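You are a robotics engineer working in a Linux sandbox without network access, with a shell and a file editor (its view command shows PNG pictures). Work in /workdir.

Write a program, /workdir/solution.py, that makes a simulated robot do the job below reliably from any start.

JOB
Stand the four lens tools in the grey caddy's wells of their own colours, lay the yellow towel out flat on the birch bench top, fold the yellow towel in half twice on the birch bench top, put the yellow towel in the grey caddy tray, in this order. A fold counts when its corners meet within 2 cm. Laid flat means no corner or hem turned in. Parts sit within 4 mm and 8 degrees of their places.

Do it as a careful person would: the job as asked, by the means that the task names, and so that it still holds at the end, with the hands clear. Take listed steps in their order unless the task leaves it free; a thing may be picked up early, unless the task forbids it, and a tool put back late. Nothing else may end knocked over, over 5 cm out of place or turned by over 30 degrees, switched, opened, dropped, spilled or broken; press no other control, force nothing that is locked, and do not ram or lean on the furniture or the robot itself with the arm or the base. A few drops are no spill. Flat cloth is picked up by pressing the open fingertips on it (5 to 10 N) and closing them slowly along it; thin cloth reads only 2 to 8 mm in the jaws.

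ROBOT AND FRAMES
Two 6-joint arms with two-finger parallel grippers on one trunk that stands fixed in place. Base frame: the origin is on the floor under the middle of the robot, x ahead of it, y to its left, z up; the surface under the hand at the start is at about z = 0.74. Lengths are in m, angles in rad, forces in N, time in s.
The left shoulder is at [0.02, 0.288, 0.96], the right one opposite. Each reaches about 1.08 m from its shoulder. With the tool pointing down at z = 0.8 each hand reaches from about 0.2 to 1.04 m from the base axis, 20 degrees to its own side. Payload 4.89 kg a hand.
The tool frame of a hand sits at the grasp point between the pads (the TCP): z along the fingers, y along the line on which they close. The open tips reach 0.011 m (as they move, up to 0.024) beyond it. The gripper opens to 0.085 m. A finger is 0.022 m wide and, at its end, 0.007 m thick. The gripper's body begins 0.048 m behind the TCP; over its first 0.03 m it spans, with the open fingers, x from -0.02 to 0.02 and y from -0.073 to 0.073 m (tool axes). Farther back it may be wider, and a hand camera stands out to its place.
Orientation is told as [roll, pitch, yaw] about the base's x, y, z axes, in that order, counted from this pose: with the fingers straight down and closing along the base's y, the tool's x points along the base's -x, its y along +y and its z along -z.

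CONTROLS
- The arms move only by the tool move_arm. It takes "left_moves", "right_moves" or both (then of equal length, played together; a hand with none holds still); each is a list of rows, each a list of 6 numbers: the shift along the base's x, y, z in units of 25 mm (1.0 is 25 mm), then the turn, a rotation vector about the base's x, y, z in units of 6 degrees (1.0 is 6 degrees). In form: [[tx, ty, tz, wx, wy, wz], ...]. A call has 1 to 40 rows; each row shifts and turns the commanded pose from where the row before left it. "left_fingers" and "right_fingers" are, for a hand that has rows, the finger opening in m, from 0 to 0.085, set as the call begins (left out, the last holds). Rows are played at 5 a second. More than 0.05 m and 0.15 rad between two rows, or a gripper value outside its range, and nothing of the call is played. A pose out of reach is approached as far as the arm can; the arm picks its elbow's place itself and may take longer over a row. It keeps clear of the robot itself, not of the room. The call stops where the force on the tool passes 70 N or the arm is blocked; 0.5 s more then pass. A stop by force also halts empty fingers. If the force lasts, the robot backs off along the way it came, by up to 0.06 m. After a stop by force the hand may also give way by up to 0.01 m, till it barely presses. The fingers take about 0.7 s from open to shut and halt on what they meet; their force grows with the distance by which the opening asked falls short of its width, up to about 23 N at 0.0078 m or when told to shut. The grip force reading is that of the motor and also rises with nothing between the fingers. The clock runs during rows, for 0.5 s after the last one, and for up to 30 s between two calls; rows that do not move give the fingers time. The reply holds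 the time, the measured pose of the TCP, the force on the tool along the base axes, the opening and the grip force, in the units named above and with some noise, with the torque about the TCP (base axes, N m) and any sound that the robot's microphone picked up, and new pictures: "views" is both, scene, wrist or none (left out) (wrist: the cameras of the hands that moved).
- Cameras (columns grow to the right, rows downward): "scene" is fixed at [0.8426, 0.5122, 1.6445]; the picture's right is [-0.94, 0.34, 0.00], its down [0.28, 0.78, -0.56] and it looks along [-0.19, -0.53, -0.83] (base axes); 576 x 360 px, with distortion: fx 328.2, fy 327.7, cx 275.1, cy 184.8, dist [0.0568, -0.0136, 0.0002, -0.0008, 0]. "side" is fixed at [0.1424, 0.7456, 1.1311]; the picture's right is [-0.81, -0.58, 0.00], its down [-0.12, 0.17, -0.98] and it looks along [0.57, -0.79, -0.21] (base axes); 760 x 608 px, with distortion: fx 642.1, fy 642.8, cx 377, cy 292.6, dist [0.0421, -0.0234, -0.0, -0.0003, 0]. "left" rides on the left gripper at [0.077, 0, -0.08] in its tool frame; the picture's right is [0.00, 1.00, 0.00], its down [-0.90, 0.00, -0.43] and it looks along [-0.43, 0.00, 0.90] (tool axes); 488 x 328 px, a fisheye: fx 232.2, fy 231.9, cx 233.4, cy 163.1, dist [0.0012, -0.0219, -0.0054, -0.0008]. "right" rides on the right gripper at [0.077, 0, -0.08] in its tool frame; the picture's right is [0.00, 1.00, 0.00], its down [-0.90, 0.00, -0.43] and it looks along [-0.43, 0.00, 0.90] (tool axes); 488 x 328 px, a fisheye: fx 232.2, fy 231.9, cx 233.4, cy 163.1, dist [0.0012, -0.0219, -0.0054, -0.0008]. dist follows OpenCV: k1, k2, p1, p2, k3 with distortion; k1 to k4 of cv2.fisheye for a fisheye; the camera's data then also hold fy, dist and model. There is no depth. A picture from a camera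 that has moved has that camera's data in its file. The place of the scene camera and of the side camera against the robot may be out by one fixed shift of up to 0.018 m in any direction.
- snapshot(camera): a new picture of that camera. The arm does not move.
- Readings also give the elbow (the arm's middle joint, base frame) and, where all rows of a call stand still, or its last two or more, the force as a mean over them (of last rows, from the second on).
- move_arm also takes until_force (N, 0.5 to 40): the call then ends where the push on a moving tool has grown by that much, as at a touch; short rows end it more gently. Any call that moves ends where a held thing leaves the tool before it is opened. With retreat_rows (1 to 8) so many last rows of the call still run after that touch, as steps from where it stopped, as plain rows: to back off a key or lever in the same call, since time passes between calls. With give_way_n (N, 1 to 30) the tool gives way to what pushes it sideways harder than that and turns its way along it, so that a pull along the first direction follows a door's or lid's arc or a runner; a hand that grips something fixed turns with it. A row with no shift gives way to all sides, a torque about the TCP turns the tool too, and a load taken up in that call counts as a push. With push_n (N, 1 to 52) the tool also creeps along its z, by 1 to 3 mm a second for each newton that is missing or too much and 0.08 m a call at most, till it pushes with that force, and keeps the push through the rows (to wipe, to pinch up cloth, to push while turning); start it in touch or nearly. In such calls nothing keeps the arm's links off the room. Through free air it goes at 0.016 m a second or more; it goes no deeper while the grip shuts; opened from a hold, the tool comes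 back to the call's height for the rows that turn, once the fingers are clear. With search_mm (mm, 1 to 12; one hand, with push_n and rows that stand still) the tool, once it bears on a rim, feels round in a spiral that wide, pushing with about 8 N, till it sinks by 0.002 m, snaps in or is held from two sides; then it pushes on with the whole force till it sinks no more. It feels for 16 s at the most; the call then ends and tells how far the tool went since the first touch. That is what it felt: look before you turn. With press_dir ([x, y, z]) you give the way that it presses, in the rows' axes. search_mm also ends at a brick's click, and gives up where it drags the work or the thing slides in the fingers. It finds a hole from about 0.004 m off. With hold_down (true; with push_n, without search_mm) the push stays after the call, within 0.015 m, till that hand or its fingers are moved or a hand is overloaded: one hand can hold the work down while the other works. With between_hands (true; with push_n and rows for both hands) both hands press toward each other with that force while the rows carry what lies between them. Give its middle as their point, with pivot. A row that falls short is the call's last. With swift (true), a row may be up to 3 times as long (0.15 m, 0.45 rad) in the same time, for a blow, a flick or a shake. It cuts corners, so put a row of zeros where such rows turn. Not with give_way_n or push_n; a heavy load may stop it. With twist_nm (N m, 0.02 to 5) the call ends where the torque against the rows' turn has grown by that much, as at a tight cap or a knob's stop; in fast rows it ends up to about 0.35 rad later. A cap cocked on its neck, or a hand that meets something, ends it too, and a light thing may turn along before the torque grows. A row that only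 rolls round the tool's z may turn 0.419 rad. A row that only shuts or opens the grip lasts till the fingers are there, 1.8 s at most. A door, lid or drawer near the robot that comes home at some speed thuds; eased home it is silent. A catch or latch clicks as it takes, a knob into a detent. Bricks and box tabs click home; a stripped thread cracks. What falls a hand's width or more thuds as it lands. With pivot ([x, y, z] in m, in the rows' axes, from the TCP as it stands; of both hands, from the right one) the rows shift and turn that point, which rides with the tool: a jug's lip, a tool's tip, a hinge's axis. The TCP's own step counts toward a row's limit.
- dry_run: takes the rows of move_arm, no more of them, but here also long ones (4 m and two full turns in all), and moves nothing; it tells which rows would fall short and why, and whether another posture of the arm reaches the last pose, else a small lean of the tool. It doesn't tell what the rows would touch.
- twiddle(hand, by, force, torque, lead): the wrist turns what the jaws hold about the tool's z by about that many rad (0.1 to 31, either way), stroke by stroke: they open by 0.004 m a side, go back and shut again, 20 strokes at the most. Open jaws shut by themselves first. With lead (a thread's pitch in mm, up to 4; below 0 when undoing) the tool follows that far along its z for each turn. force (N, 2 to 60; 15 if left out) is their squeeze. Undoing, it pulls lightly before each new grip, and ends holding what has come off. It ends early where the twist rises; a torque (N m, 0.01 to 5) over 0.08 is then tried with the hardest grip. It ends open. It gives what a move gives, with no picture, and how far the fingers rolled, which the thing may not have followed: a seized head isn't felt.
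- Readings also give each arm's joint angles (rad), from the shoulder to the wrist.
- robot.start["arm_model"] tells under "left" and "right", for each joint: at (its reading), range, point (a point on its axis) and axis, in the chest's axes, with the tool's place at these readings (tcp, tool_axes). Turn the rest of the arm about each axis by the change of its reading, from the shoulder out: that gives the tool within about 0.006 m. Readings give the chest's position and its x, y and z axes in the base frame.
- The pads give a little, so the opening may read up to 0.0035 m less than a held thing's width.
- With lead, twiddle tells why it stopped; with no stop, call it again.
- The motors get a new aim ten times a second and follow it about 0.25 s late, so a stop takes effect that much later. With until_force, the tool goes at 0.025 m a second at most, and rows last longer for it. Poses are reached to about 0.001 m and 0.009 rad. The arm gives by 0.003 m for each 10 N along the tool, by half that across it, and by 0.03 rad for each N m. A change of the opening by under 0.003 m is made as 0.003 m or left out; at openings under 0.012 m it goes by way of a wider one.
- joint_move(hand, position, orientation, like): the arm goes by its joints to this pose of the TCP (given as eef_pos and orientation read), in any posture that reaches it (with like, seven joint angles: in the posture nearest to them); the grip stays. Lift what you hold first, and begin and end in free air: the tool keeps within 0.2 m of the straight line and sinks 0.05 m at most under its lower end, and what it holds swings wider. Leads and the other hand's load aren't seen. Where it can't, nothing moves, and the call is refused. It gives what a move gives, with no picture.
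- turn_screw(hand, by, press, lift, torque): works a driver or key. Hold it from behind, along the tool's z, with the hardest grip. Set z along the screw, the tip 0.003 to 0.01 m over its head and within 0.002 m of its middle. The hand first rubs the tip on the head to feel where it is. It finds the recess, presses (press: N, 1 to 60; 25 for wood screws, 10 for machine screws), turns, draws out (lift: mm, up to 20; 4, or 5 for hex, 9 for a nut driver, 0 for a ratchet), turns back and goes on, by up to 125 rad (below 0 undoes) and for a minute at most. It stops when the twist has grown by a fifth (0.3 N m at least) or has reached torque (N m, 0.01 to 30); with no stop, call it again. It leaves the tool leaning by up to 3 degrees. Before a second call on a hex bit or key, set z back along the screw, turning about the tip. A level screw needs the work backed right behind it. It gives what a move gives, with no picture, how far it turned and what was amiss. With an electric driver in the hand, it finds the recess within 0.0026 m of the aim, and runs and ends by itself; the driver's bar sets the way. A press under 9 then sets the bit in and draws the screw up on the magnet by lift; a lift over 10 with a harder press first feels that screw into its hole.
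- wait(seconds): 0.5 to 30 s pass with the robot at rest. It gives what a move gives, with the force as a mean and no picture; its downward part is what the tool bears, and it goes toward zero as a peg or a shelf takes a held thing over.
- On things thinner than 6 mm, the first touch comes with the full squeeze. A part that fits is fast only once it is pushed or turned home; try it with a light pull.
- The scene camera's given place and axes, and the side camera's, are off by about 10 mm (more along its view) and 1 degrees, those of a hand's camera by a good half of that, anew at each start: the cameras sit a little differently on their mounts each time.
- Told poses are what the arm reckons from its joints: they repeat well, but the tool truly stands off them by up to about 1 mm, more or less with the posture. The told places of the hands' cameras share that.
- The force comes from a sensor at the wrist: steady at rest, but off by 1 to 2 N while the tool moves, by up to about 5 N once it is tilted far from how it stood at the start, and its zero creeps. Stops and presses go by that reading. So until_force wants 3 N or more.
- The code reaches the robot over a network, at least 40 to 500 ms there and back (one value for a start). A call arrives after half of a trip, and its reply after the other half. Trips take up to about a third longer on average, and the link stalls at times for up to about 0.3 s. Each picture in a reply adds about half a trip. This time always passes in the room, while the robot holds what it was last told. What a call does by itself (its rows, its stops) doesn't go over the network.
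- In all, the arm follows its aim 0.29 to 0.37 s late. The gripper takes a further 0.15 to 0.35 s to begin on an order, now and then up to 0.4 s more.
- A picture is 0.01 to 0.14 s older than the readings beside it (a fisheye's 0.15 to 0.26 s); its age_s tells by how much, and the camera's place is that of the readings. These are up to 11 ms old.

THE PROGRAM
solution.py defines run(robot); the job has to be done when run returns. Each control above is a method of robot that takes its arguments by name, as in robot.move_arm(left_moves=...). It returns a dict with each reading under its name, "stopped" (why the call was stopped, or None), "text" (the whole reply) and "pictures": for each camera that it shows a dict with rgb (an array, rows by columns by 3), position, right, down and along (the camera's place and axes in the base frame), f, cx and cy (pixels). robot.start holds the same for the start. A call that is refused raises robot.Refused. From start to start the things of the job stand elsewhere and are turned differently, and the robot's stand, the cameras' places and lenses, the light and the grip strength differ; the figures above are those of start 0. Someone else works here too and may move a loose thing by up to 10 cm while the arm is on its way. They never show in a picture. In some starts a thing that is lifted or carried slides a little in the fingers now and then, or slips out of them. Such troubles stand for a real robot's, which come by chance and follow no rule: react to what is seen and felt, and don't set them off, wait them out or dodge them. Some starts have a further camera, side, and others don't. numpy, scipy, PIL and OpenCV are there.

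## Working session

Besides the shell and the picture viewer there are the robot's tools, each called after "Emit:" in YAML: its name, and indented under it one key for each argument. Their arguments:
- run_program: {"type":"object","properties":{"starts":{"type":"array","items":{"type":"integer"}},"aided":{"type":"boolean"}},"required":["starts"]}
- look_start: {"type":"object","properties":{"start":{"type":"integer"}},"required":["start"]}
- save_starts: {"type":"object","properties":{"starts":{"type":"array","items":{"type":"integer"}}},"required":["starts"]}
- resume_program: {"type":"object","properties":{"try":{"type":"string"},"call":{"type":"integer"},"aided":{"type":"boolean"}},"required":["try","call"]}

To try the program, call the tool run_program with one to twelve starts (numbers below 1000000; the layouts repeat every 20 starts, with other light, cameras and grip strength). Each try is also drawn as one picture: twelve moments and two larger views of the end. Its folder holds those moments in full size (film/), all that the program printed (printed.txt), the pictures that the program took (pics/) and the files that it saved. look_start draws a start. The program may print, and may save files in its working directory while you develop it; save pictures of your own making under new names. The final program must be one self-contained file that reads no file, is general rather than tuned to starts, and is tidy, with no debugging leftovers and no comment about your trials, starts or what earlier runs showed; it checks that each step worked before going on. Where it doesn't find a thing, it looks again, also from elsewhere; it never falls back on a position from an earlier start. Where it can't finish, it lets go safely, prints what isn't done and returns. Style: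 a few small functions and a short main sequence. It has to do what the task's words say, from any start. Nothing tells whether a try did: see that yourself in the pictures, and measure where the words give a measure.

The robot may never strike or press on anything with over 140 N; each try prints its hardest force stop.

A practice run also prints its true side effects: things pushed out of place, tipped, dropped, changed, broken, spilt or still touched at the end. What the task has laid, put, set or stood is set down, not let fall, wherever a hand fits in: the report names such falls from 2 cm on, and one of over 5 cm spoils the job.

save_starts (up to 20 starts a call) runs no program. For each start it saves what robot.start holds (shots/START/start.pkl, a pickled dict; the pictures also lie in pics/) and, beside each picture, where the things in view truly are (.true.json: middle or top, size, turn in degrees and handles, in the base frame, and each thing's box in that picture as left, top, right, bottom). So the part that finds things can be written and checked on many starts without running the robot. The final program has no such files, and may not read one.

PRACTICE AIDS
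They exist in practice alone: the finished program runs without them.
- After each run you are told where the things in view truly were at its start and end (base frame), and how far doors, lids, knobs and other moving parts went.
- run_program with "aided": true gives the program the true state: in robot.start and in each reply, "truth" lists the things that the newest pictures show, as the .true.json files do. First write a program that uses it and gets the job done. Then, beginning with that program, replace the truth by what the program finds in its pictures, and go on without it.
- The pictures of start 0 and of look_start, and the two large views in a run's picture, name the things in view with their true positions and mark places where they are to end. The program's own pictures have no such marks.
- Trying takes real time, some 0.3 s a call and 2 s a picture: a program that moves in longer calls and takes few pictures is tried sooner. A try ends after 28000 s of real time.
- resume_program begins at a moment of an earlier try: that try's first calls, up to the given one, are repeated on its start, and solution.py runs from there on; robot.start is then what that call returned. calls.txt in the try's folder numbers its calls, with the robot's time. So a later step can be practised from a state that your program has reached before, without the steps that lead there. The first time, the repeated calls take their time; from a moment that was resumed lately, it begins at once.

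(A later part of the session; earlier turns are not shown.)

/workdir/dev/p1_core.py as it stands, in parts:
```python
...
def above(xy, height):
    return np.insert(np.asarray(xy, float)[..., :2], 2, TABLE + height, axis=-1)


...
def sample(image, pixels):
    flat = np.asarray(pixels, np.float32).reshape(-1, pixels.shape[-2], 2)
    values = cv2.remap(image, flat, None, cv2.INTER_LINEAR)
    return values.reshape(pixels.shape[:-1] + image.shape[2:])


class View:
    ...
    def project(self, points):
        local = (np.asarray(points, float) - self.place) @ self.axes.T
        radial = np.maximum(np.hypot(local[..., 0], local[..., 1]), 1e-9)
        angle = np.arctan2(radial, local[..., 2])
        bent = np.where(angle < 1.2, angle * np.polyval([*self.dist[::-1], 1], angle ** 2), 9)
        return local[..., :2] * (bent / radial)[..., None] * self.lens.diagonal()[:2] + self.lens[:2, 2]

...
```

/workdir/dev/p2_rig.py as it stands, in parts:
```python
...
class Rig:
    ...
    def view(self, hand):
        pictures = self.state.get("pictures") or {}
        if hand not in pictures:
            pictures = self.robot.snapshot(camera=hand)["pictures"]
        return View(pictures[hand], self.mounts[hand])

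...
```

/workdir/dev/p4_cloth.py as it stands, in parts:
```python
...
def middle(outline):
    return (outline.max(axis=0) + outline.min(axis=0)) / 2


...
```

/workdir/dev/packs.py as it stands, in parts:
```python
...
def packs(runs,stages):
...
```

```bash
cd /workdir/dev; cat p1_core.py p2_rig.py
```

```text
"""Stow four lens tools in the caddy, spread the towel, fold it twice and lay it in the tray."""
import collections
import functools
import itertools

import cv2
import numpy as np
from scipy.optimize import least_squares
from scipy.spatial.transform import Rotation

TABLE = 0.74
DOWN = np.diag([-1.0, 1.0, -1.0])
SIDE = {"left": 1, "right": -1}
BOTH = ("left", "right")
CAMERA = np.array([0.077, 0, -0.08])  # in the tool frame
TRAVEL = 0.16  # height of the TCP at which the fingers pass over everything on the bench

# Profiles are (height, radius) in mm, the first `coloured` points of them in the tool's colour.
Tool = collections.namedtuple("Tool", "name profile coloured grip_height grip_width well_offset well_radius")
TOOLS = {
    "orange": Tool("orange brush", [(0, 10), (48, 10), (53, 6), (60, 5.5), (75, 7.5), (82, 6.5)],
                   3, 0.055, 0.020, -0.088, 14.5),
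    "green": Tool("green swab tube", [(0, 13), (65, 13), (66, 13.5), (80, 13.5)], 2, 0.062, 0.027, -0.0362, 17.5),
    "blue": Tool("blue spray bottle", [(0, 16), (62, 16), (72, 9), (82, 9), (83, 6), (95, 6)],
                 3, 0.060, 0.032, 0.084, 20.5),
    "red": Tool("red blower", [(0, 20), (20, 20), (40, 23), (55, 20.5), (66, 15), (75, 7), (77, 5), (112, 2)],
                7, 0.067, 0.046, 0.024, 25),
}
WELL_FLOOR, WELL_RIM = 0.003, 0.0265
TRAY_OFFSET = 0.142  # from the row of wells to the middle of the tray
TRAY, TOWEL = 0.216, 0.312  # side lengths


class GiveUp(Exception):
    """A step cannot be finished."""


def unit(v):
    return np.asarray(v, float) / max(np.linalg.norm(v), 1e-9)


def turn(axis, degrees):
    return Rotation.from_rotvec(unit(axis) * np.radians(degrees)).as_matrix()


def direction(degrees):
    return np.array([np.cos(np.radians(degrees)), np.sin(np.radians(degrees))])


def wrap(degrees, middle=0):
    return (degrees - middle + 180) % 360 - 180 + middle


def heading(v):
    return np.degrees(np.arctan2(v[1], v[0]))


def above(xy, height):
    return np.insert(np.asarray(xy, float)[..., :2], 2, TABLE + height, axis=-1)


def upright(yaw=0.0):
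    return turn([0, 0, 1], yaw) @ DOWN


def yaw_of(rotation):
    return heading([rotation[1, 1], -rotation[0, 1]])


# ---------------------------------------------------------------- cameras

def balanced(rgb):
    """The picture's colours, scaled so that the birch top has its usual tint and a green of 1."""
    rgb = cv2.GaussianBlur(rgb.astype(np.float32), (0, 0), 0.6) + 4
    warm, yellow = np.log(rgb[..., 0] / rgb[..., 1]), np.log(rgb[..., 1] / rgb[..., 2])
    wood = (abs(warm - 0.19) < 0.14) & (abs(yellow - 0.38) < 0.18) & (rgb[..., 1] > 50)
    if wood.sum() < 500:
        return rgb / 160
    tint = np.exp([np.median(warm[wood]) - 0.19, 0, 0.38 - np.median(yellow[wood])])
    return rgb / (tint * np.median(rgb[..., 1][wood])).astype(np.float32)


def colour_mask(rgb, colour):
    r, g, b = rgb[..., 0], rgb[..., 1], rgb[..., 2]
    tests = {
        "red": lambda: (r > 1.7 * g) & (g - b < 0.25 * (r - b)) & (r - g > 0.1),
        "orange": lambda: (r > 1.5 * g) & (g - b > 0.27 * (r - b)) & (r > 2.7 * b) & (r - g > 0.15),
        "green": lambda: (g > 1.2 * r) & (g > 1.2 * b) & (g - r > 0.05),
        "blue": lambda: (b > 1.3 * r) & (b > 1.12 * g) & (b - r > 0.07),
        "yellow": lambda: (g > 1.9 * b) & (r > g) & (r < 1.4 * g) & (g > 0.15),
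        "wood": lambda: (r > 1.08 * g) & (r < 1.4 * g) & (g > 1.25 * b) & (g < 1.9 * b) & (g > 0.3),
    }
    return tests[colour]().astype(np.uint8)


def sample(image, pixels):
    flat = np.asarray(pixels, np.float32).reshape(-1, pixels.shape[-2], 2)
    values = cv2.remap(image, flat, None, cv2.INTER_LINEAR)
    return values.reshape(pixels.shape[:-1] + image.shape[2:])


class View:
    """A hand camera's picture, its told place corrected by the mount's error."""

    def __init__(self, picture, mount):
        self.picture = picture
        told = np.array([picture[k] for k in ("right", "down", "along")], float)
        self.axes = Rotation.from_rotvec(mount[:3]).as_matrix() @ told
        self.place = np.array(picture["position"], float) + told.T @ mount[3:]
        self.lens = np.array([[picture["f"], 0, picture["cx"]], [0, picture["fy"], picture["cy"]], [0, 0, 1]])
        self.dist = np.array(picture["dist"], float)

    def rgb(self):
        return balanced(self.picture["rgb"])

    def clear(self):
        """Where nothing but wood or the towel shows."""
        mask = colour_mask(self.rgb, "wood") | colour_mask(self.rgb, "yellow")
        return cv2.morphologyEx(mask, cv2.MORPH_CLOSE, np.ones((7, 7)))

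    def mask(self, colour):
        return cv2.GaussianBlur(colour_mask(self.rgb, colour).astype(np.float32), (0, 0), 0.6)

    def project(self, points):
        local = (np.asarray(points, float) - self.place) @ self.axes.T
        radial = np.maximum(np.hypot(local[..., 0], local[..., 1]), 1e-9)
        angle = np.arctan2(radial, local[..., 2])
        bent = np.where(angle < 1.2, angle * np.polyval([*self.dist[::-1], 1], angle ** 2), 9)
        return local[..., :2] * (bent / radial)[..., None] * self.lens.diagonal()[:2] + self.lens[:2, 2]

    def rays(self, pixels):
        flat = cv2.fisheye.undistortPoints(np.asarray(pixels, float).reshape(-1, 1, 2), self.lens, self.dist)[:, 0]
        return np.c_[flat, np.ones(len(flat))] @ self.axes

    def hit(self, pixels, height):
        rays = self.rays(pixels)
        return self.place[:2] + rays[:, :2] * ((TABLE + height - self.place[2]) / rays[:, 2:])

    def blobs(self, colour, height):
        """Where patches of a colour would lie if they were at this height."""
        _, _, stats, centres = cv2.connectedComponentsWithStats(colour_mask(self.rgb, colour))
        centres = centres[1:][stats[1:, 4] >= 20]
        return [xy for xy in (self.hit(centres, height) if len(centres) else [])
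                if np.linalg.norm(xy - self.place[:2]) < 1.6 * (self.place[2] - TABLE)]


def silhouette(view, profile, xy):
    """Points on the outline of an upright round thing, and the outward direction at each in the picture."""
    profile = np.array(profile) / 1000
    heights = np.linspace(profile[0, 0], profile[-1, 0], 30)
    radii = np.interp(heights, *profile.T)
    angles = np.linspace(0, 2 * np.pi, 96, endpoint=False)
    outward = np.tile(np.c_[np.cos(angles), np.sin(angles), 0 * angles], (len(heights), 1))
    points = above(xy, 0) + outward * np.repeat(radii, 96)[:, None] + np.outer(np.repeat(heights, 96), [0, 0, 1])
    rays = points - view.place
    passing = view.place[:2] + rays[:, None, :2] * ((TABLE + heights - view.place[2]) / rays[:, 2:])[..., None]
    free = np.flatnonzero((np.linalg.norm(passing - xy, axis=2) - radii).min(axis=1) > -0.00003)
    free = free[np.unique(np.round(view.project(points[free]) / 2), axis=0, return_index=True)[1]]
    normals = view.project(points[free] + 0.001 * outward[free]) - view.project(points[free])
    return points[free], normals / (np.linalg.norm(normals, axis=1, keepdims=True) + 1e-9)


def slide(view, image, points, normals, span, step, merit):
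    """The shift over the bench at which the image differs most between an outline's inside and outside."""
    steps = np.arange(-span, span + step / 2, step)
    shifts = np.array([(x, y, 0) for x in steps for y in steps])
    pixels = view.project(points + shifts[:, None])
    scores = merit(sample(image, pixels - normals) - sample(image, pixels + normals)).mean(axis=1)
    return shifts[scores.argmax(), :2], float(scores.max())


def locate(view, colour, profile, xy, span, coloured=None):
    """A round thing's place near xy, and the share of its coloured outline that shows."""
    points, normals = silhouette(view, coloured or profile, xy)
    shift, share = slide(view, view.mask(colour), points, 2 * normals, span, 0.0012, lambda d: d)
    image = np.sqrt(view.rgb)
    image -= 0.7 * image.mean(axis=2, keepdims=True)
    for span, step in ((0.003, 0.0005), (0.0006, 0.00015)):
        shift += slide(view, image, *silhouette(view, profile, xy + shift), span, step,
                       lambda d: np.linalg.norm(d, axis=-1) ** 0.5)[0]
    return xy + shift, share


# ---------------------------------------------------------------- arms

def shoulder(hand):
    return np.array([0.06, 0.42 * SIDE[hand], 0.96])


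def wrist_joints(hand, position, rotation):
    """The middles of the arm's last three joints, from the hand backward."""
    last = position - 0.242 * rotation[:, 2]
    reach = (last - shoulder(hand))[:2]
    azimuth = heading(reach) + SIDE[hand] * np.degrees(np.arcsin(0.134 / max(np.linalg.norm(reach), 0.135)))
    normal = np.r_[direction(azimuth + 90), 0]
    middle = last - 0.1 * unit(np.cross(rotation[:, 2], normal))
    return [last, middle, middle + SIDE[hand] * 0.134 * normal]


def in_reach(hand, position, rotation, limit=0.805):
    return np.linalg.norm(wrist_joints(hand, position, rotation)[-1] - shoulder(hand)) < limit


def arms_apart(poses):
    """Whether the two hands, their cameras and their wrists keep clear of each other."""
    left, right = ([p - 0.07 * r[:, 2], p + r @ CAMERA, *wrist_joints(h, p, r)] for h, (p, r) in poses.items())
    return min(np.linalg.norm(a - b) for a in left for b in right) > 0.15


def leaned(hand, position, rotation, outward=None):
    """The pose, with the fingers pointed away from the shoulder as far as reaching it needs."""
    outward = position - shoulder(hand) if outward is None else outward
    for tilt in range(0, 75, 3):
        tilted = turn([outward[1], -outward[0], 0], tilt) @ rotation
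        if in_reach(hand, position, tilted):
            break
    return position, tilted


def within_reach(now, paths):
    """The hands' poses in turn, with a leaning one put between two where the straight way is out of reach."""
    for goals in zip(*paths.values()):
        goals = dict(zip(paths, goals))
        halfway = {h: ((now[h][0] + p) / 2, Rotation.from_matrix([now[h][1], r]).mean().as_matrix())
                   for h, (p, r) in goals.items()}
        if not all(in_reach(h, *pose, 0.81) for h, pose in halfway.items()):
            yield {h: leaned(h, *pose) for h, pose in halfway.items()}
        yield goals
        now = goals


class Rig:
    """The robot, moved by poses in the base frame, and what it last reported."""

    def __init__(self, robot):
        self.robot, self.state = robot, robot.start
        self.mounts = {hand: np.zeros(6) for hand in SIDE}

    def pose(self, hand):
        rotation = Rotation.from_euler("xyz", self.state[f"{hand}_orientation"]).as_matrix() @ DOWN
        return np.array(self.state[f"{hand}_eef_pos"], float), rotation

    def width(self, hand):
        return self.state[f"{hand}_gripper_width"]

    def holding(self, hand):
        return 0.001 < self.width(hand) < 0.05

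    def rows(self, paths, step, spin):
        now, rows = {hand: self.pose(hand) for hand in paths}, {hand: [] for hand in paths}
        for goals in within_reach(now, paths):
            shifts = {h: goals[h][0] - now[h][0] for h in paths}
            turns = {h: Rotation.from_matrix(goals[h][1] @ now[h][1].T).as_rotvec(degrees=True) for h in paths}
            count = int(max(max(np.linalg.norm(shifts[h]) / step, np.linalg.norm(turns[h]) / spin) for h in paths)) + 1
            for hand in paths:
                rows[hand] += [np.r_[shifts[hand] / 0.025, turns[hand] / 6] / count] * count
            now = goals
        return {hand: np.array(rows[hand]).tolist() for hand in paths}

    def play(self, rows, fingers=None, **options):
        if fingers is not None:
            options.update({f"{h}_fingers": float(fingers[h] if isinstance(fingers, dict) else fingers) for h in rows})
        self.state = self.robot.move_arm(**{f"{hand}_moves": rows[hand] for hand in rows}, **options)

    def move(self, paths, step=0.045, spin=8.2, rest=0, views="none", **options):
        """Lead each hand through its list of poses; tell whether all got to the last one."""
        rows = {hand: r + [[0] * 6] * rest for hand, r in self.rows(paths, step, spin).items()}
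        count = len(next(iter(rows.values())))
        for first in range(0, count, 40):
            self.play({hand: r[first:first + 40] for hand, r in rows.items()},
                      views=views if first + 40 >= count else "none", **options)
            if self.state["stopped"]:
                return False
        return all(np.linalg.norm(self.pose(hand)[0] - path[-1][0]) < 0.008 for hand, path in paths.items())

    def can_reach(self, paths):
        rows = {f"{hand}_moves": r for hand, r in self.rows(paths, 0.045, 8.2).items()}
        return "every row is in reach" in self.robot.dry_run(**rows)["text"]

    def shift(self, hands, offset, **options):
        return self.move({hand: [(self.pose(hand)[0] + offset, self.pose(hand)[1])] for hand in hands}, **options)

    def grip(self, hands, opening, rows=1, **options):
        self.play({hand: [[0] * 6] * rows for hand in hands}, fingers=opening, **options)

    def view(self, hand):
        pictures = self.state.get("pictures") or {}
        if hand not in pictures:
            pictures = self.robot.snapshot(camera=hand)["pictures"]
        return View(pictures[hand], self.mounts[hand])

    def look(self, hand, *path, **options):
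        self.move({hand: list(path)}, rest=2, views="wrist", **options)
        return self.view(hand)
```

```bash
cd /workdir/dev; cat p3_tools.py
```

```text
# ---------------------------------------------------------------- caddy

def well_place(caddy, colour):
    """The caddy is (x, y, angle): the middle of its row of wells and the direction toward its tray."""
    return caddy[:2] + TOOLS[colour].well_offset * np.array([-np.sin(caddy[2]), np.cos(caddy[2])])


class Bench:
    """What was last seen on the bench: the caddy, the tools in and out of it, and the free work spot."""

    def __init__(self, caddy):
        self.caddy, self.stowed, self.loose = caddy, set(), {}
        self.spot, self.front = caddy[:2] + [0.055, 0.34], None

    def places(self, but=None):
        return {colour: self.loose.get(colour, well_place(self.caddy, colour)) for colour in TOOLS if colour != but}

    def tray(self):
        angle = np.degrees(self.caddy[2])
        return self.caddy[:2] + TRAY_OFFSET * direction(angle), angle


def see_well(view, colour, xy, span):
    radius = TOOLS[colour].well_radius
    return locate(view, colour, [(1000 * WELL_FLOOR, radius), (1000 * WELL_RIM, radius)], xy, span)


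def foot_height(view, colour, xy, expected):
    """The height of the foot of a tool upright over xy, from where its colour ends; nan if it does not show."""
    top, radius = np.array(TOOLS[colour].profile[TOOLS[colour].coloured - 1]) / 1000
    heights = expected + np.arange(0.036, -0.046, -0.001)
    line = np.array([above(xy + radius * unit(view.place[:2] - xy), height + top) for height in heights])
    steps = np.correlate(sample(view.mask(colour), view.project(line)), np.r_[np.full(25, -1 / 25), np.full(7, 1 / 7)])
    return heights[24 + steps.argmax()] if steps.max() > 0.6 else np.nan


def match_caddy(view):
    """The caddy's pose from at least three coloured patches spaced like its wells."""
    blobs = {colour: view.blobs(colour, 0.018) for colour in TOOLS}
    best, best_score = None, 2.0
    for a, b in itertools.combinations(TOOLS, 2):
        apart = TOOLS[b].well_offset - TOOLS[a].well_offset
        for p, q in itertools.product(blobs[a], blobs[b]):
            if abs(np.linalg.norm(q - p) / abs(apart) - 1) < 0.15:
                along = unit((q - p) / apart)
                caddy = np.r_[p - TOOLS[a].well_offset * along, np.arctan2(-along[0], along[1])]
                misses = [min([np.linalg.norm(xy - well_place(caddy, c)) for xy in blobs[c]] + [1]) for c in TOOLS]
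                score = sum(max(0, 1 - miss / 0.015) for miss in misses)
                if score > best_score:
                    best, best_score = caddy, score
    return best


def find_caddy(rig, *first):
    for xy in (*first, (0.68, -0.25), (0.78, -0.3), (0.6, -0.1), (0.6, -0.45), (0.75, -0.05), (0.5, -0.25)):
        caddy = match_caddy(rig.look("right", leaned("right", above(xy, 0.24), upright())))
        if caddy is not None:
            return caddy
    raise GiveUp("the caddy was not found")


def calibrate(rig, hand, caddy, stations):
    """Fit the hand camera's mount and the caddy's pose to views of the empty wells; tell if they agree."""
    pictures = [rig.look(hand, leaned(hand, above(caddy[:2] + offset, height), upright(yaw))).picture
                for offset, height, yaw in stations]

    def misfit(x):
        views = [View(picture, x[:6]) for picture in pictures]
        errors = [views[i].project(above(well_place(x[6:], colour), 0.016)) - pixel for i, colour, pixel in seen]
        return np.r_[np.ravel(errors), 20 * x[:3], 30 * x[3:6], (1 if hand == "right" else 1000) * (x[6:] - caddy)]

    fit = np.r_[rig.mounts[hand], caddy]
    for span in (0.028, 0.004):
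        seen = []
        for (i, picture), colour in itertools.product(enumerate(pictures), TOOLS):
            view = View(picture, fit[:6])
            xy, share = see_well(view, colour, well_place(fit[6:], colour), span)
            if share > 0.7:
                seen.append((i, colour, view.project(above(xy, 0.016))))
        fit = least_squares(misfit, fit, loss="soft_l1" if span > 0.01 else "cauchy", f_scale=0.5, x_scale=0.01).x
    dbg("calibrated", hand, len(seen), fit, np.median(abs(misfit(fit)[:-9])), abs(misfit(fit)[:-9]).max())  #D
    if len({i for i, _, _ in seen}) < len(stations) or np.median(abs(misfit(fit))) > 0.5:
        return None
    rig.mounts[hand] = fit[:6]
    return fit[6:]


def survey(rig):
    """Find the caddy and calibrate both hand cameras on its wells."""
    for _ in range(4):
        caddy = calibrate(rig, "right", find_caddy(rig), [((0.06, 0), 0.14, 0), ((0, 0.02), 0.16, -70),
                                                          ((0.05, 0), 0.25, 0), ((0, -0.02), 0.16, 80)])
        if caddy is not None:
            park(rig, "right")
            agreed = calibrate(rig, "left", caddy, [((0.04, 0.2), 0.42, 0), ((0.06, 0.14), 0.22, 0),
                                                    ((0.02, 0.1), 0.15, -45), ((0.02, 0.08), 0.16, -100)])
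            park(rig, "left")
            if agreed is not None:
                return Bench(caddy)
    raise GiveUp("the caddy's wells were not seen clearly")


def inspect_caddy(rig, bench):
    """Look again where the caddy stands and which tools are down in their wells."""
    rough = find_caddy(rig, bench.caddy[:2] + [0.06, 0])
    view = rig.look("right", (above(rough[:2] - [0.1, 0], 0.17), turn([0, 1, 0], -38) @ upright()))
    seen = {colour: see_well(view, colour, well_place(rough, colour), 0.02)[0] for colour in TOOLS}
    fit = least_squares(lambda caddy: np.ravel([well_place(caddy, c) - xy for c, xy in seen.items()]), rough,
                        loss="soft_l1", f_scale=0.0005).x
    dbg("inspect", rough - bench.caddy, fit - bench.caddy)  #D
    bench.caddy = fit
    feet = {colour: foot_height(view, colour, well_place(fit, colour), 0.008) for colour in TOOLS}
    dbg("   feet", np.array(list(feet.values())))  #D
    bench.stowed = {colour for colour, foot in feet.items() if -0.005 < foot < WELL_RIM / 2}


def park(rig, hand):
    here, rotation = rig.pose(hand)
    path = [leaned(hand, above(here, TRAVEL), rotation)] if here[2] < TABLE + TRAVEL - 0.01 else []
    rig.move({hand: path + [(above([0.5, 0.48 * SIDE[hand]], 0.27), upright())]})


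# ---------------------------------------------------------------- lens tools

@functools.cache
def hand_points(opening):
    """Points on the fingers, the gripper's body and the camera, in the tool frame."""
    half = opening / 2
    boxes = [((-0.011, 0.011), (half, half + 0.009), (0.0, 0.024)), ((-0.011, 0.011), (half, half + 0.015), (-0.02, 0.0)),
             ((-0.018, 0.018), (half, half + 0.032), (-0.05, -0.02)), ((-0.02, 0.02), (0, 0.068), (-0.078, -0.048)),
             ((-0.055, 0.1), (0, 0.02), (-0.1, -0.072)), ((-0.04, 0.04), (0, 0.045), (-0.12, -0.078))]
    points = np.vstack([list(itertools.product(*[np.linspace(a, b, int((b - a) / 0.008) + 2) for a, b in box]))
                        for box in boxes])
    return np.vstack([points, points * [1, -1, 1]])


def clearance(points, places):
    """The least distance from any of the points to the tools standing at these places."""
    least = 0.1
    for colour, xy in places.items():
        profile = np.array(TOOLS[colour].profile) / 1000 + [WELL_FLOOR, 0]
        heights = points[:, 2] - TABLE
        aside = np.linalg.norm(points[:, :2] - xy, axis=1) - np.interp(heights, *profile.T)
        least = min(least, np.hypot(np.maximum(aside, 0), np.maximum(heights - profile[-1, 0], 0)).min())
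    return least


def free_yaw(position, opening, others, liked):
    """The turn of the hand, near the one liked, that keeps it clear of the other tools on its way down."""
    points = hand_points(opening)
    return max(range(-105, 121, 15), key=lambda yaw: min(
        clearance(points @ upright(yaw).T + position, others), 0.012) - 0.00002 * abs(yaw - liked))


def see_tool(view, colour, xy, span):
    tool = TOOLS[colour]
    return locate(view, colour, tool.profile, xy, span, tool.profile[:tool.coloured])


def spot_tool(view, colour, caddy):
    """The best sighting of a tool anywhere but at its well: (place, share of its outline seen)."""
    well = view.hit(view.project(above(well_place(caddy, colour), 0.016)), 0.035)[0]
    sightings = [see_tool(view, colour, xy, 0.022) for xy in view.blobs(colour, 0.035) if np.linalg.norm(xy - well) > 0.02]
    sightings = [s for s in sightings if np.linalg.norm(s[0] - well_place(caddy, colour)) > 0.025]
    return max(sightings, key=lambda s: s[1], default=(None, 0))


def find_tools(rig, bench):
    """Look round the caddy for the tools that are not in it."""
    best = {colour: (None, 0.15) for colour in TOOLS if colour not in bench.stowed}
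    for i, offset in enumerate(((-0.1, -0.08), (-0.1, 0.12), (-0.1, 0.3), (-0.08, -0.2), (0.08, -0.05), (0.08, 0.2))):
        view = rig.look("right", leaned("right", above(bench.caddy[:2] + offset, 0.2), upright()))
        best = {colour: max(best[colour], spot_tool(view, colour, bench.caddy), key=lambda s: s[1]) for colour in best}
        if i > 0 and all(share > 0.4 for _, share in best.values()):
            break
    dbg("tools", best)  #D
    bench.loose = {colour: xy for colour, (xy, _) in sorted(best.items(), key=lambda item: item[1][1] < 0.4) if xy is not None}


def anything_moved(view, bench):
    sightings = {colour: spot_tool(view, colour, bench.caddy) for colour in bench.loose}
    return any(share > 0.4 and np.linalg.norm(xy - bench.loose[c]) > 0.015 for c, (xy, share) in sightings.items())


def release_tool(rig, colour):
    rig.grip(["right"], TOOLS[colour].grip_width + 0.014)
    position, rotation = rig.pose("right")
    rig.move({"right": [(above(position, max(TRAVEL, position[2] - TABLE)), rotation)]})


def pick_tool(rig, bench, colour):
    """Take the tool from above; tell whether it is in the hand."""
    tool, xy = TOOLS[colour], bench.loose.pop(colour)
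    opening = tool.grip_width + 0.016
    rotation = upright(free_yaw(above(xy, tool.grip_height), opening, bench.places(colour), 0))
    view = rig.look("right", (above(xy, TRAVEL - 0.015), rotation), fingers=opening)
    xy, share = see_tool(view, colour, xy, 0.012)
    dbg("pick", colour, yaw_of(rotation), xy, share, anything_moved(view, bench))  #D
    if share < 0.17 or anything_moved(view, bench):
        return False
    rig.move({"right": [(above(xy, TRAVEL - 0.02), rotation)]})
    if rig.move({"right": [(above(xy, tool.grip_height), rotation)]}, step=0.005, until_force=6):
        rig.grip(["right"], 0.0, views="wrist")
        if 0.65 * tool.grip_width < rig.width("right") < tool.grip_width + 0.006:
            return True
    release_tool(rig, colour)
    return False


def carry_tool(rig, colour, goal, yaw, others):
    """Carry the tool over the others, with room for it to slide in the fingers; return the view from there."""
    tool, (here, rotation) = TOOLS[colour], rig.pose("right")
    rings = [(r / 1000 * np.cos(a), r / 1000 * np.sin(a), tool.grip_height - z / 1000 + slide)
             for z, r in tool.profile for a in np.arange(0, 6.28, 0.4) for slide in (0, 0.015, 0.03)]
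    points = np.vstack([hand_points(tool.grip_width), rings])
    for height in tool.grip_height + np.arange(0.062, 0.16, 0.012):
        if all(clearance(points @ upright(angle).T + above(xy, height), others) > 0.006
               for *xy, angle in np.linspace([*here[:2], yaw_of(rotation)], [*goal, yaw], 25)):
            break
    dbg("carry", colour, yaw, height - tool.grip_height)  #D
    rig.move({"right": [(above(here, height), rotation)]}, step=0.03)
    return rig.look("right", (above(goal, height), upright(yaw)), step=0.03)


def touch_down(rig, colour, xy):
    """Lower the held tool over xy until it touches; return the height of its foot."""
    here, rotation = rig.pose("right")
    rotation, grip_height = upright(yaw_of(rotation)), TOOLS[colour].grip_height
    rig.move({"right": [(above(place, here[2] - TABLE + 0.004), rotation) for place in (here, xy)]}, step=0.02)
    rig.move({"right": [(above(xy, grip_height - 0.003), rotation)]}, step=0.0045, until_force=4, views="wrist")
    expected = rig.pose("right")[0][2] - TABLE - grip_height
    seen = foot_height(rig.view("right"), colour, xy, expected)
    dbg("   touch", expected, seen)  #D
    return np.fmin(seen, expected)


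def lower_into(rig, colour, well):
    """Lower the held tool into its well, feeling round for the opening where its foot meets the rim."""
    axes = rig.pose("right")[1][:2, :2]
    lattice = [0.0016 * np.array([i + j / 2, 0.87 * j]) for i in range(-4, 5) for j in range(-2, 3)]
    for offset in sorted(lattice, key=lambda o: o[0] ** 2 + 2 * o[1] ** 2)[:23]:
        if not rig.holding("right"):
            return False
        if touch_down(rig, colour, well + axes @ offset) < WELL_RIM / 2:
            return True
    return False


def place_tool(rig, bench, colour):
    """Stand the held tool in its well, or else back where it was; tell whether it is in the well."""
    (origin, rotation), well = rig.pose("right"), well_place(bench.caddy, colour)
    tool, others = TOOLS[colour], bench.places(colour)
    yaw = free_yaw(above(well, tool.grip_height + WELL_FLOOR), tool.grip_width + 0.014, others, yaw_of(rotation))
    xy, share = see_well(carry_tool(rig, colour, well + 0.035 * direction(yaw), yaw, others), colour, well, 0.012)
    dbg("   well", xy - well, share)  #D
    if share > 0.7 and lower_into(rig, colour, xy):
        bench.stowed.add(colour)
    elif rig.holding("right"):
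        carry_tool(rig, colour, origin[:2], yaw_of(rotation), others)
        touch_down(rig, colour, origin[:2])
    release_tool(rig, colour)
    return colour in bench.stowed


def see_lying(view, colour, xy):
    """The middle of a tool lying near xy and the direction from its foot to its top, or None."""
    tool = TOOLS[colour]
    length, radius = tool.profile[tool.coloured - 1][0] / 1000, tool.grip_width / 2
    count, labels = cv2.connectedComponents(colour_mask(view.rgb, colour))
    patches = [view.hit(np.argwhere(labels == label)[:, ::-1], radius) for label in range(1, count)]
    patch = max(patches, key=lambda p: (np.linalg.norm(p - xy, axis=1) < 0.04).sum(), default=np.zeros((1, 2)))
    centre, size, angle = cv2.minAreaRect(patch.astype(np.float32))
    if max(size) < 0.8 * length or max(size) < 1.3 * min(size):
        return None

    def contrast(yaw):
        top = centre + np.outer(max(size) / 2 + np.linspace(0.003, 0.013, 6), direction(yaw))
        left, on, right = (sample(view.rgb, view.project(above(top + k * (radius + 0.006) * direction(yaw + 90), radius))) for k in (1, 0, -1))
        return min(abs(on - left).sum(), abs(on - right).sum())

    along = angle + 90 * (size[1] > size[0])
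    return np.array(centre), max((along, along + 180), key=contrast)


def stand_up(rig, bench, colour):
    """If the tool lies on its side, take it with the hand leaning and stand it up; tell whether it lay."""
    lying = see_lying(rig.look("right", aim("right", bench.loose[colour], 0.28), fingers=0.085), colour, bench.loose[colour])
    dbg("lying", colour, lying)  #D
    if lying is None:
        return False
    (xy, along), opening = lying, TOOLS[colour].grip_width + 0.016
    lean = 45 if abs(wrap(along)) < 100 else -35
    rotation = splayed(wrap(along + 180 * (lean < 0)), -lean)
    rig.move({"right": [tip_pose(xy, TRAVEL, rotation), tip_pose(xy, 0.06, rotation)]}, fingers=opening)
    rig.move({"right": [tip_pose(xy, -0.004, rotation)]}, step=0.005, until_force=5)
    rig.shift(["right"], [0, 0, 0.006])
    rig.grip(["right"], 0.0, views="wrist")
    if rig.holding("right"):
        points, others = hand_points(opening), bench.places(colour)
        rotation = max((splayed(yaw, np.copysign(90, lean) - lean) for yaw in range(-90, 91, 15)),
                       key=lambda r: min(clearance(points @ r.T + above(xy, 0.045), others), 0.03) - 0.005 * abs(r[0, 2]))
        rig.move({"right": [tip_pose(xy, 0.13, rig.pose("right")[1]), tip_pose(xy, 0.13, rotation), tip_pose(xy, 0.07, rotation)]}, step=0.025, views="wrist")
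        rig.move({"right": [tip_pose(xy, 0.005, rotation)]}, step=0.004, until_force=3, views="wrist")
    release_tool(rig, colour)
    return True


def stow_tools(rig, bench):
    failures = collections.Counter()
    for _ in range(10):
        find_tools(rig, bench)
        for colour in sorted(bench.loose, key=lambda colour: failures[colour]):
            fallen = failures[colour] and stand_up(rig, bench, colour)
            if fallen or not (pick_tool(rig, bench, colour) and place_tool(rig, bench, colour)):
                failures[colour] += 1
                break
        inspect_caddy(rig, bench)
        if len(bench.stowed) == len(TOOLS):
            return
    raise GiveUp("not in its well: " + ", ".join(TOOLS[c].name for c in TOOLS if c not in bench.stowed))
```

```bash
cd /workdir/dev; python3 f2.py 049 2>&1 | tail -30; python3 tr.py 049 2>&1 | tail -20; cat tr.py; cat vf.py
```

```text
111 oh1=0.021 true oh 15,11 seen 16 droop -2,2 slid [-125   -2] free 138 w 23/23 10,-4,3 7,-1,3 -2,-1,1 2,1,2 | gap 13 
                                                        tray -6,-1 -1,-2 -1,0 1,0 | gap 8
112 oh1=0.017 true oh 19,18 seen 16 droop -11,8 slid [-118    1] free 138 w 26/26 14,-7,11 14,-6,1 0,-2,1 0,2,3 | gap 18 
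                                                        tray -3,-1 2,-1 -1,-2 1,2 | gap 12
113 oh1=0.017 true oh 16,13 seen 13 droop -6,16 slid [-124    2] free 141 w 25/27 5,-9,10 4,-8,2 0,-2,1 1,2,2 | gap 13 
                                                        tray -22,-1 -12,-5 2,-2 -2,1 | gap 23
114 oh1=0.017 true oh 12,15 seen 12 droop -5,-2 slid [-114   -5] free 142 w 23/23 -2,-3,7 3,1,6 0,0,1 -1,0,3 | gap 7 
                                                        tray -11,1 -3,1 2,-1 -2,0 | gap 13
116 oh1=0.021 true oh 22,19 seen 18 droop -12,-4 slid [-118    2] free 136 w 27/27 1,-4,10 1,-1,6 -1,-1,3 1,1,4 | gap 8 
                                                        tray -11,0 -5,-1 4,-3 -4,3 | gap 14
125 oh1=0.021 true oh 24,23 seen 20 droop -11,7 slid [-120    3] free 134 w 26/26 -3,-6,12 -4,-2,5 0,-1,1 0,1,3 | gap 13 
                                                        tray -12,-6 -5,-6 4,-2 -4,2 | gap 16
126 oh1=0.017 true oh 18,24 seen 18 droop 3,4 slid [-120    6] free 137 w 23/23 -6,2,13 -5,3,10 2,-2,7 -2,2,8 | gap 11 
                                                        tray -21,-8 -14,-8 1,-1 -1,2 | gap 23
127 oh1=0.017 true oh 14,14 seen 12 droop -11,-1 slid [-121   -4] free 142 w 23/28 3,-6,9 3,-3,8 0,-1,1 0,1,2 | gap 10 
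                                                        tray -3,-2 0,-3 3,-2 -3,1 | gap 8
128 oh1=0.021 true oh 18,30 seen 18 droop -4,-2 slid [-124    7] free 136 w 23/23 2,-2,8 9,-3,5 3,-2,1 -4,2,10 | gap 15 
                                                        tray -8,-3 0,-2 2,-1 -1,2 | gap 12
111  [1] 10,-4,1/7,-1,1 [6] 1,-5,3/-1,-2,2 [8] 2,-4,3/1,-1,2 [15] 3,-4,3/1,-1,2 [16] 2,-4,3/1,-1,2 [17] 4,-4,3/2,-2,2 [18] 13,-3,2/6,-1,1 [19] 10,-9,2/4,-4,1 [20] 2,-15,2/1,-7,1 [21] -2,-15,2/-1,-6,1 [22] -1,-2,-14/-2,1,-3 [23] -1,-6,-5/-2,-1,-3
112  [1] 14,-7,9/14,-6,-1 [6] 1,-5,9/4,-6,1 [15] 1,-6,10/4,-6,1 [16] 1,-6,10/4,-7,1 [17] 4,-6,9/5,-6,1 [18] 16,-6,2/12,-5,-1 [19] 12,-12,2/8,-9,-1 [20] 0,-17,2/-1,-13,-1 [21] 0,-12,-5/-2,-2,-5 [22] 0,2,-21/0,2,-8 [23] -1,-4,-8/-1,0,-6 [24] -1,-4,-7/-1,1,-5 [26] -1,-3,-8/-1,2,-6
113  [1] 5,-9,8/4,-8,0 [6] 1,-7,7/4,-8,1 [8] 1,-6,7/4,-8,1 [14] 1,-7,7/4,-8,1 [17] 1,-7,6/3,-8,1 [18] 16,-8,2/8,-7,0 [19] 11,-14,1/5,-9,0 [20] -1,-20,2/-3,-11,-1 [21] -6,-28,-1/-5,-16,-1 [22] 0,-17,-17/-4,-13,-2 [23] -1,-22,0/-4,-13,0 [24] 0,-23,0/-4,-13,1 [26] -1,-22,-1/-5,-12,-1
114  [1] -2,-3,5/3,1,4 [6] -6,-3,5/0,1,4 [8] -6,-1,5/1,0,4 [15] -5,-3,5/1,-1,4 [16] -6,-2,6/1,0,4 [17] -4,-2,4/2,0,2 [18] 19,-6,-1/4,-1,2 [19] 16,-15,-1/4,-2,2 [20] -1,-23,-1/1,-5,3 [21] -14,-74,-1/1,-6,-1 [22] 1,-11,-15/1,-3,-11 [23] 1,-13,-2/1,-5,-1 [24] 2,-13,-2/2,-5,-1 [26] 1,-11,-4/1,-3,-3
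116  [1] 1,-4,6/1,-1,2 [6] -2,-3,7/0,-2,2 [8] -3,-3,7/0,-2,2 [15] -2,-3,7/0,-2,2 [16] -4,-3,7/0,-2,2 [17] -3,-1,7/0,-1,2 [18] 12,-1,5/6,0,2 [19] 10,-7,4/5,-3,2 [20] 2,-13,4/1,-6,2 [21] -2,-13,5/-1,-6,1 [22] 0,-10,-15/-1,-3,-14 [23] 0,-12,-1/-1,-6,0 [24] 1,-12,-1/0,-6,0 [26] 0,-11,-2/-1,-5,-1
125  [1] -3,-6,10/-4,-2,3 [6] -6,-5,10/-4,-1,2 [8] -7,-5,10/-4,-1,2 [18] -7,-5,10/-4,-1,3 [19] -7,-5,10/-4,-1,2 [20] -7,-5,11/-4,-1,2 [21] -7,-5,10/-3,-2,2 [22] -5,-5,10/-4,-3,2 [23] 18,-7,5/6,-3,-1 [24] 13,-14,6/4,-6,-1 [25] -1,-20,6/-1,-7,-1 [26] -7,-21,4/-4,-9,-1 [27] -4,-13,-15/-5,-6,-9 [28] -5,-12,-2/-5,-5,0 [29] -5,-13,-1/-5,-6,1 [31] -6,-12,-2/-6,-5,0
126  [1] -6,2,5/-5,3,2 [6] -8,4,3/-5,4,2 [8] -9,2,3/-5,3,3 [17] -9,3,3/-5,3,3 [18] -9,3,3/-5,3,2 [20] -8,3,4/-5,3,3 [21] -15,-1,3/-11,-1,2 [22] -13,-2,1/-10,-2,0 [23] 59,-13,-1/4,-7,0 [24] 74,-58,0/16,-14,0 [25] -4,-112,1/1,-21,0 [26] -39,-79,0/-7,-18,0 [27] -7,-21,-22/-6,-13,-23 [28] -8,-21,0/-8,-15,2 [29] -8,-21,0/-8,-14,1
127  [1] 3,-6,7/3,-3,6 [6] -1,-4,7/1,-4,5 [8] -1,-4,7/1,-3,6 [14] -1,-4,7/1,-4,6 [15] 0,-4,7/2,-4,6 [16] -1,-5,7/1,-3,6 [17] 2,-5,7/2,-4,5 [18] 12,-6,4/7,-4,2 [19] 8,-10,5/4,-7,2 [20] -2,-13,5/-2,-7,2 [21] -5,-13,2/-3,-7,1 [22] -2,-1,-13/-3,2,-12 [23] -1,-4,-5/-2,-1,-4 [26] -2,-3,-5/-3,0,-4
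128  [1] 2,-2,2/9,-3,-1 [6] -4,-2,5/4,-3,3 [8] -4,-1,4/4,-3,2 [14] -4,-2,5/5,-3,3 [17] -3,-2,4/5,-3,2 [18] 32,-6,-3/14,-2,-3 [19] 72,-43,-1/5,-4,-1 [20] 18,-82,-1/1,-7,-1 [21] -3,-68,-1/0,-4,-1 [22] -2,-11,-11/-1,0,-11 [23] -3,-10,-3/-2,-2,-2 [26] -3,-8,-3/-2,0,-2
import sys,pickle,glob,re,ast,numpy as np
exec(open('rounds.py').read().split("def panels")[0])
for r in sys.argv[1].split(','):
  for run in sorted(glob.glob('../runs/%s_start*'%r),key=lambda r:int(r.split('start')[-1])):
    try: L=pickle.load(open(run+'/log.pkl','rb'))
    except Exception: continue
    on=False; last=None; s=''; prev=None
    for e in L:
        if e['tag']=='pic' and towel(e['st']): last=e
        if e['tag']=='fold' and e['stage']==1:
            c=np.array(towel(last['st'])['own_corners']); o=np.argsort(c[:,0]); near=o[:2][np.argsort(c[o[:2],2])]
            idx=list(near)+[next(j for j in o[2:] if abs(j-i) in (1,3)) for i in near]
        if e['tag']=='fold' and e['stage']==2: on=True; n0=last['n']
        if on and e is last:
            c=np.array(towel(last['st'])['own_corners'])[idx]; d=np.round(1000*(c[:2]-c[2:].mean(0))).astype(int)
            t='%d,%d,%d/%d,%d,%d'%tuple(d.ravel())
            if t!=prev: s+=' [%d] %s'%(e['n']-n0,t)
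            prev=t
        if e['tag']=='fold' and e['stage']==3: on=False; print(run.split('start')[-1],s); s=''
exec(open('packs.py').read().split("if __name__")[0])
def relief(view, outline, inset=0.008):
    grid = np.stack(np.meshgrid(*[np.arange(-0.09, 0.09, 0.001)] * 2, indexing="ij"), axis=-1) + middle(outline)
    shade = np.log(sample(view.rgb, view.project(above(grid, 0.008)))[..., :2].sum(axis=2))
    inside = cv2.erode(cv2.fillPoly(np.zeros(shade.shape, np.uint8), [np.int32((outline - grid[0, 0])[:, ::-1] / 0.001)], 1), np.ones((17, 17)))
    r = abs(cv2.GaussianBlur(shade, (0, 0), 1.5) - cv2.GaussianBlur(shade, (0, 0), 4)) * inside
    return r
ims=[];lab=[];rows=[]
for s,e,v,c,g in packs(sys.argv[1],[int(sys.argv[2])]):
    r=relief(v,e['outline']); sd,gp=measure(e['outline'])
    rows.append((g,s,np.sort(r.ravel())[-60],np.sort(r.ravel())[-300],np.round(1000*sd).astype(int).tolist(),np.round(1000*gp).astype(int).tolist()))
    im,f=topdown(v,middle(e['outline']),0.09,0.001,0.008)
    ims.append((g,np.vstack([im[:180,:180],cv2.cvtColor((r[::-1,::-1]*3000).clip(0,255).astype(np.uint8),cv2.COLOR_GRAY2BGR)[:180,:180]]),'%s g%d'%(s,g)))
for r in sorted(rows): print('%3d %4s %.3f %.3f'%r[:4],*r[4:])
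ims.sort(key=lambda x:x[0]); mont([i[1] for i in ims],'/tmp/a.png',10,0.85,[i[2] for i in ims])
```

```bash
cd /workdir/dev; sed -i 's/np.ones((17, 17))/np.ones((31, 31))/' vf.py; ls ../runs | cut -d_ -f1 | uniq -c | tail -14; python3 vf.py 042,043,044,045,046,047,048,049 2 2>&1 | tail -40
```

```text
      1 036
      1 037
      1 038
      1 039
      1 040
      1 041
     12 042
      1 043
      1 044
      1 045
     12 046
     12 047
      1 048
     12 049
Traceback (most recent call last):
  File "/workdir/dev/vf.py", line 9, in <module>
    for s,e,v,c,g in packs(sys.argv[1],[int(sys.argv[2])]):
                     ~~~~~^^^^^^^^^^^^^^^^^^^^^^^^^^^^^^^^
  File "<string>", line 8, in packs
IndexError: list index out of range
```

```bash
cd /workdir/dev; cat packs.py; python3 vf.py 046,047,049 2 2>&1 | tail -40
```

```text
import sys,pickle,glob; sys.path.insert(0,'..')
exec(open('rounds.py').read().split("def panels")[0])
def packs(runs,stages):
  for r in runs.split(','):
    for run in sorted(glob.glob('../runs/%s_start*'%r),key=lambda r:int(r.split('start')[-1])):
        try: L=pickle.load(open(run+'/log.pkl','rb'))
        except Exception: continue
        last=None; m=[e for e in L if e['tag']=='mounts'][0]
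        for e in L:
            if e['tag']=='pic': last=e
            if e['tag']=='fold' and e['stage'] in stages and e['outline'] is not None:
                h='right' if e['stage']==3 else 'left'
                t=towel(last['st']); c=np.array(t['own_corners']) if t else None
                g=max(round(1000*np.linalg.norm(a-b)) for a,b in itertools.combinations(c,2)) if t else -1
                yield run.split('start')[-1],e,View(last['st']['pictures'][h],m['mounts'][h]),c,g
if __name__=='__main__':
    ims=[];lab=[]
    for s,e,v,c,g in packs(sys.argv[1],[int(a) for a in sys.argv[2]]):
        im,f=topdown(v,middle(e['outline']),0.1,0.0007,0.008)
        if c is not None:
            for p in c: cv2.circle(im,f(p),2,(0,0,255),1)
        ims.append(im); lab.append('%s F%d gap %d'%(s,e['stage'],g))
    mont(ims,'/tmp/a.png',int(sys.argv[3]),float(sys.argv[4]),lab)
  7  114 0.045 0.028 [161, 159, 158, 162] [5, 3, 2, 2]
  8  116 0.019 0.015 [159, 159, 161, 159] [2, 5, 3, 4]
 10  127 0.023 0.017 [162, 162, 161, 162] [4, 3, 3, 4]
 11  126 0.018 0.015 [161, 159, 161, 155] [5, 4, 3, 2]
 13  102 0.025 0.020 [162, 155, 162, 164] [8, 3, 2, 4]
 13  111 0.017 0.014 [161, 162, 161, 161] [5, 3, 3, 2]
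 13  113 0.024 0.019 [164, 159, 160, 161] [6, 5, 3, 5]
 13  125 0.033 0.023 [161, 159, 160, 158] [2, 5, 3, 2]
 15  128 0.025 0.020 [163, 161, 160, 162] [6, 2, 3, 2]
 18  112 0.025 0.019 [164, 161, 161, 163] [6, 3, 0, 3]
 19   96 0.048 0.030 [159, 161, 161, 159] [4, 4, 2, 3]
 22   95 0.021 0.017 [157, 161, 161, 161] [6, 1, 2, 2]
 24   97 0.046 0.026 [161, 160, 160, 156] [6, 5, 3, 1]
 28   92 0.045 0.026 [159, 158, 159, 160] [1, 3, 2, 3]
 37  107 0.033 0.018 [158, 156, 163, 157] [3, 2, 4, 3]
 65   98 0.045 0.028 [157, 158, 162, 159] [2, 2, 3, 3]
168   90 0.152 0.123 [161, 154, 157, 156] [6, 17, 0, 2]
196   93 0.069 0.052 [161, 161, 162, 164] [9, 7, 5, 4]
202  110 0.076 0.064 [158, 157, 161, 157] [1, 2, 4, 6]
```

```bash
cd /workdir/dev; cat > vg.py <<'EOF'
exec(open('packs.py').read().split("if __name__")[0])
def relief(view, outline, k):
    grid = np.stack(np.meshgrid(*[np.arange(-0.09, 0.09, 0.001)] * 2, indexing="ij"), axis=-1) + middle(outline)
    shade = np.log(sample(view.rgb, view.project(above(grid, 0.008)))[..., :2].sum(axis=2))
    inside = cv2.erode(cv2.fillPoly(np.zeros(shade.shape, np.uint8), [np.int32((outline - grid[0, 0])[:, ::-1] / 0.001)], 1), np.ones((k, k)))
    return np.sort((abs(cv2.GaussianBlur(shade, (0, 0), 1.5) - cv2.GaussianBlur(shade, (0, 0), 4)) * inside).ravel())
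rows=[]
for s,e,v,c,g in packs(sys.argv[1],[int(sys.argv[2])]):
    rows.append((g,s,' '.join('%.3f'%relief(v,e['outline'],k)[-300] for k in (17,21,25,31,41))))
for r in sorted(rows): print('%3d %4s %s'%r)
EOF
python3 vg.py 046,047,049 2; echo; python3 vg.py 046,047,049 3
```

```text
  7  114 0.040 0.033 0.030 0.028 0.027
  8  116 0.024 0.018 0.016 0.015 0.015
 10  127 0.024 0.018 0.017 0.017 0.017
 11  126 0.024 0.019 0.016 0.015 0.014
 13  102 0.025 0.023 0.022 0.020 0.020
 13  111 0.016 0.015 0.014 0.014 0.014
 13  113 0.026 0.021 0.020 0.019 0.019
 13  125 0.036 0.027 0.024 0.023 0.022
 15  128 0.026 0.023 0.021 0.020 0.019
 18  112 0.028 0.022 0.020 0.019 0.019
 19   96 0.039 0.039 0.038 0.030 0.016
 22   95 0.020 0.017 0.017 0.017 0.016
 24   97 0.057 0.047 0.036 0.026 0.019
 28   92 0.046 0.035 0.030 0.026 0.023
 37  107 0.036 0.033 0.028 0.018 0.014
 65   98 0.041 0.036 0.032 0.028 0.025
168   90 0.127 0.124 0.123 0.123 0.122
196   93 0.053 0.053 0.052 0.052 0.046
202  110 0.074 0.071 0.067 0.064 0.059

  8  111 0.019 0.016 0.015 0.015 0.014
  8  127 0.025 0.023 0.023 0.022 0.022
  9   95 0.032 0.032 0.032 0.032 0.032
  9   97 0.034 0.034 0.034 0.034 0.034
 11  102 0.025 0.023 0.023 0.022 0.022
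 12  112 0.029 0.023 0.023 0.023 0.023
 12  128 0.026 0.025 0.025 0.025 0.024
 13  114 0.056 0.056 0.056 0.055 0.040
 14  116 0.020 0.019 0.019 0.019 0.018
 16  125 0.020 0.017 0.017 0.016 0.016
 19  107 0.031 0.031 0.031 0.031 0.030
 23  113 0.022 0.018 0.017 0.016 0.015
 23  126 0.030 0.030 0.030 0.030 0.030
 24   92 0.040 0.038 0.038 0.038 0.038
 25   96 0.035 0.034 0.034 0.034 0.034
 32   98 0.042 0.041 0.041 0.041 0.041
 86   90 0.068 0.060 0.051 0.039 0.028
176   93 0.019 0.013 0.013 0.012 0.011
215  110 0.063 0.061 0.059 0.057 0.052
```

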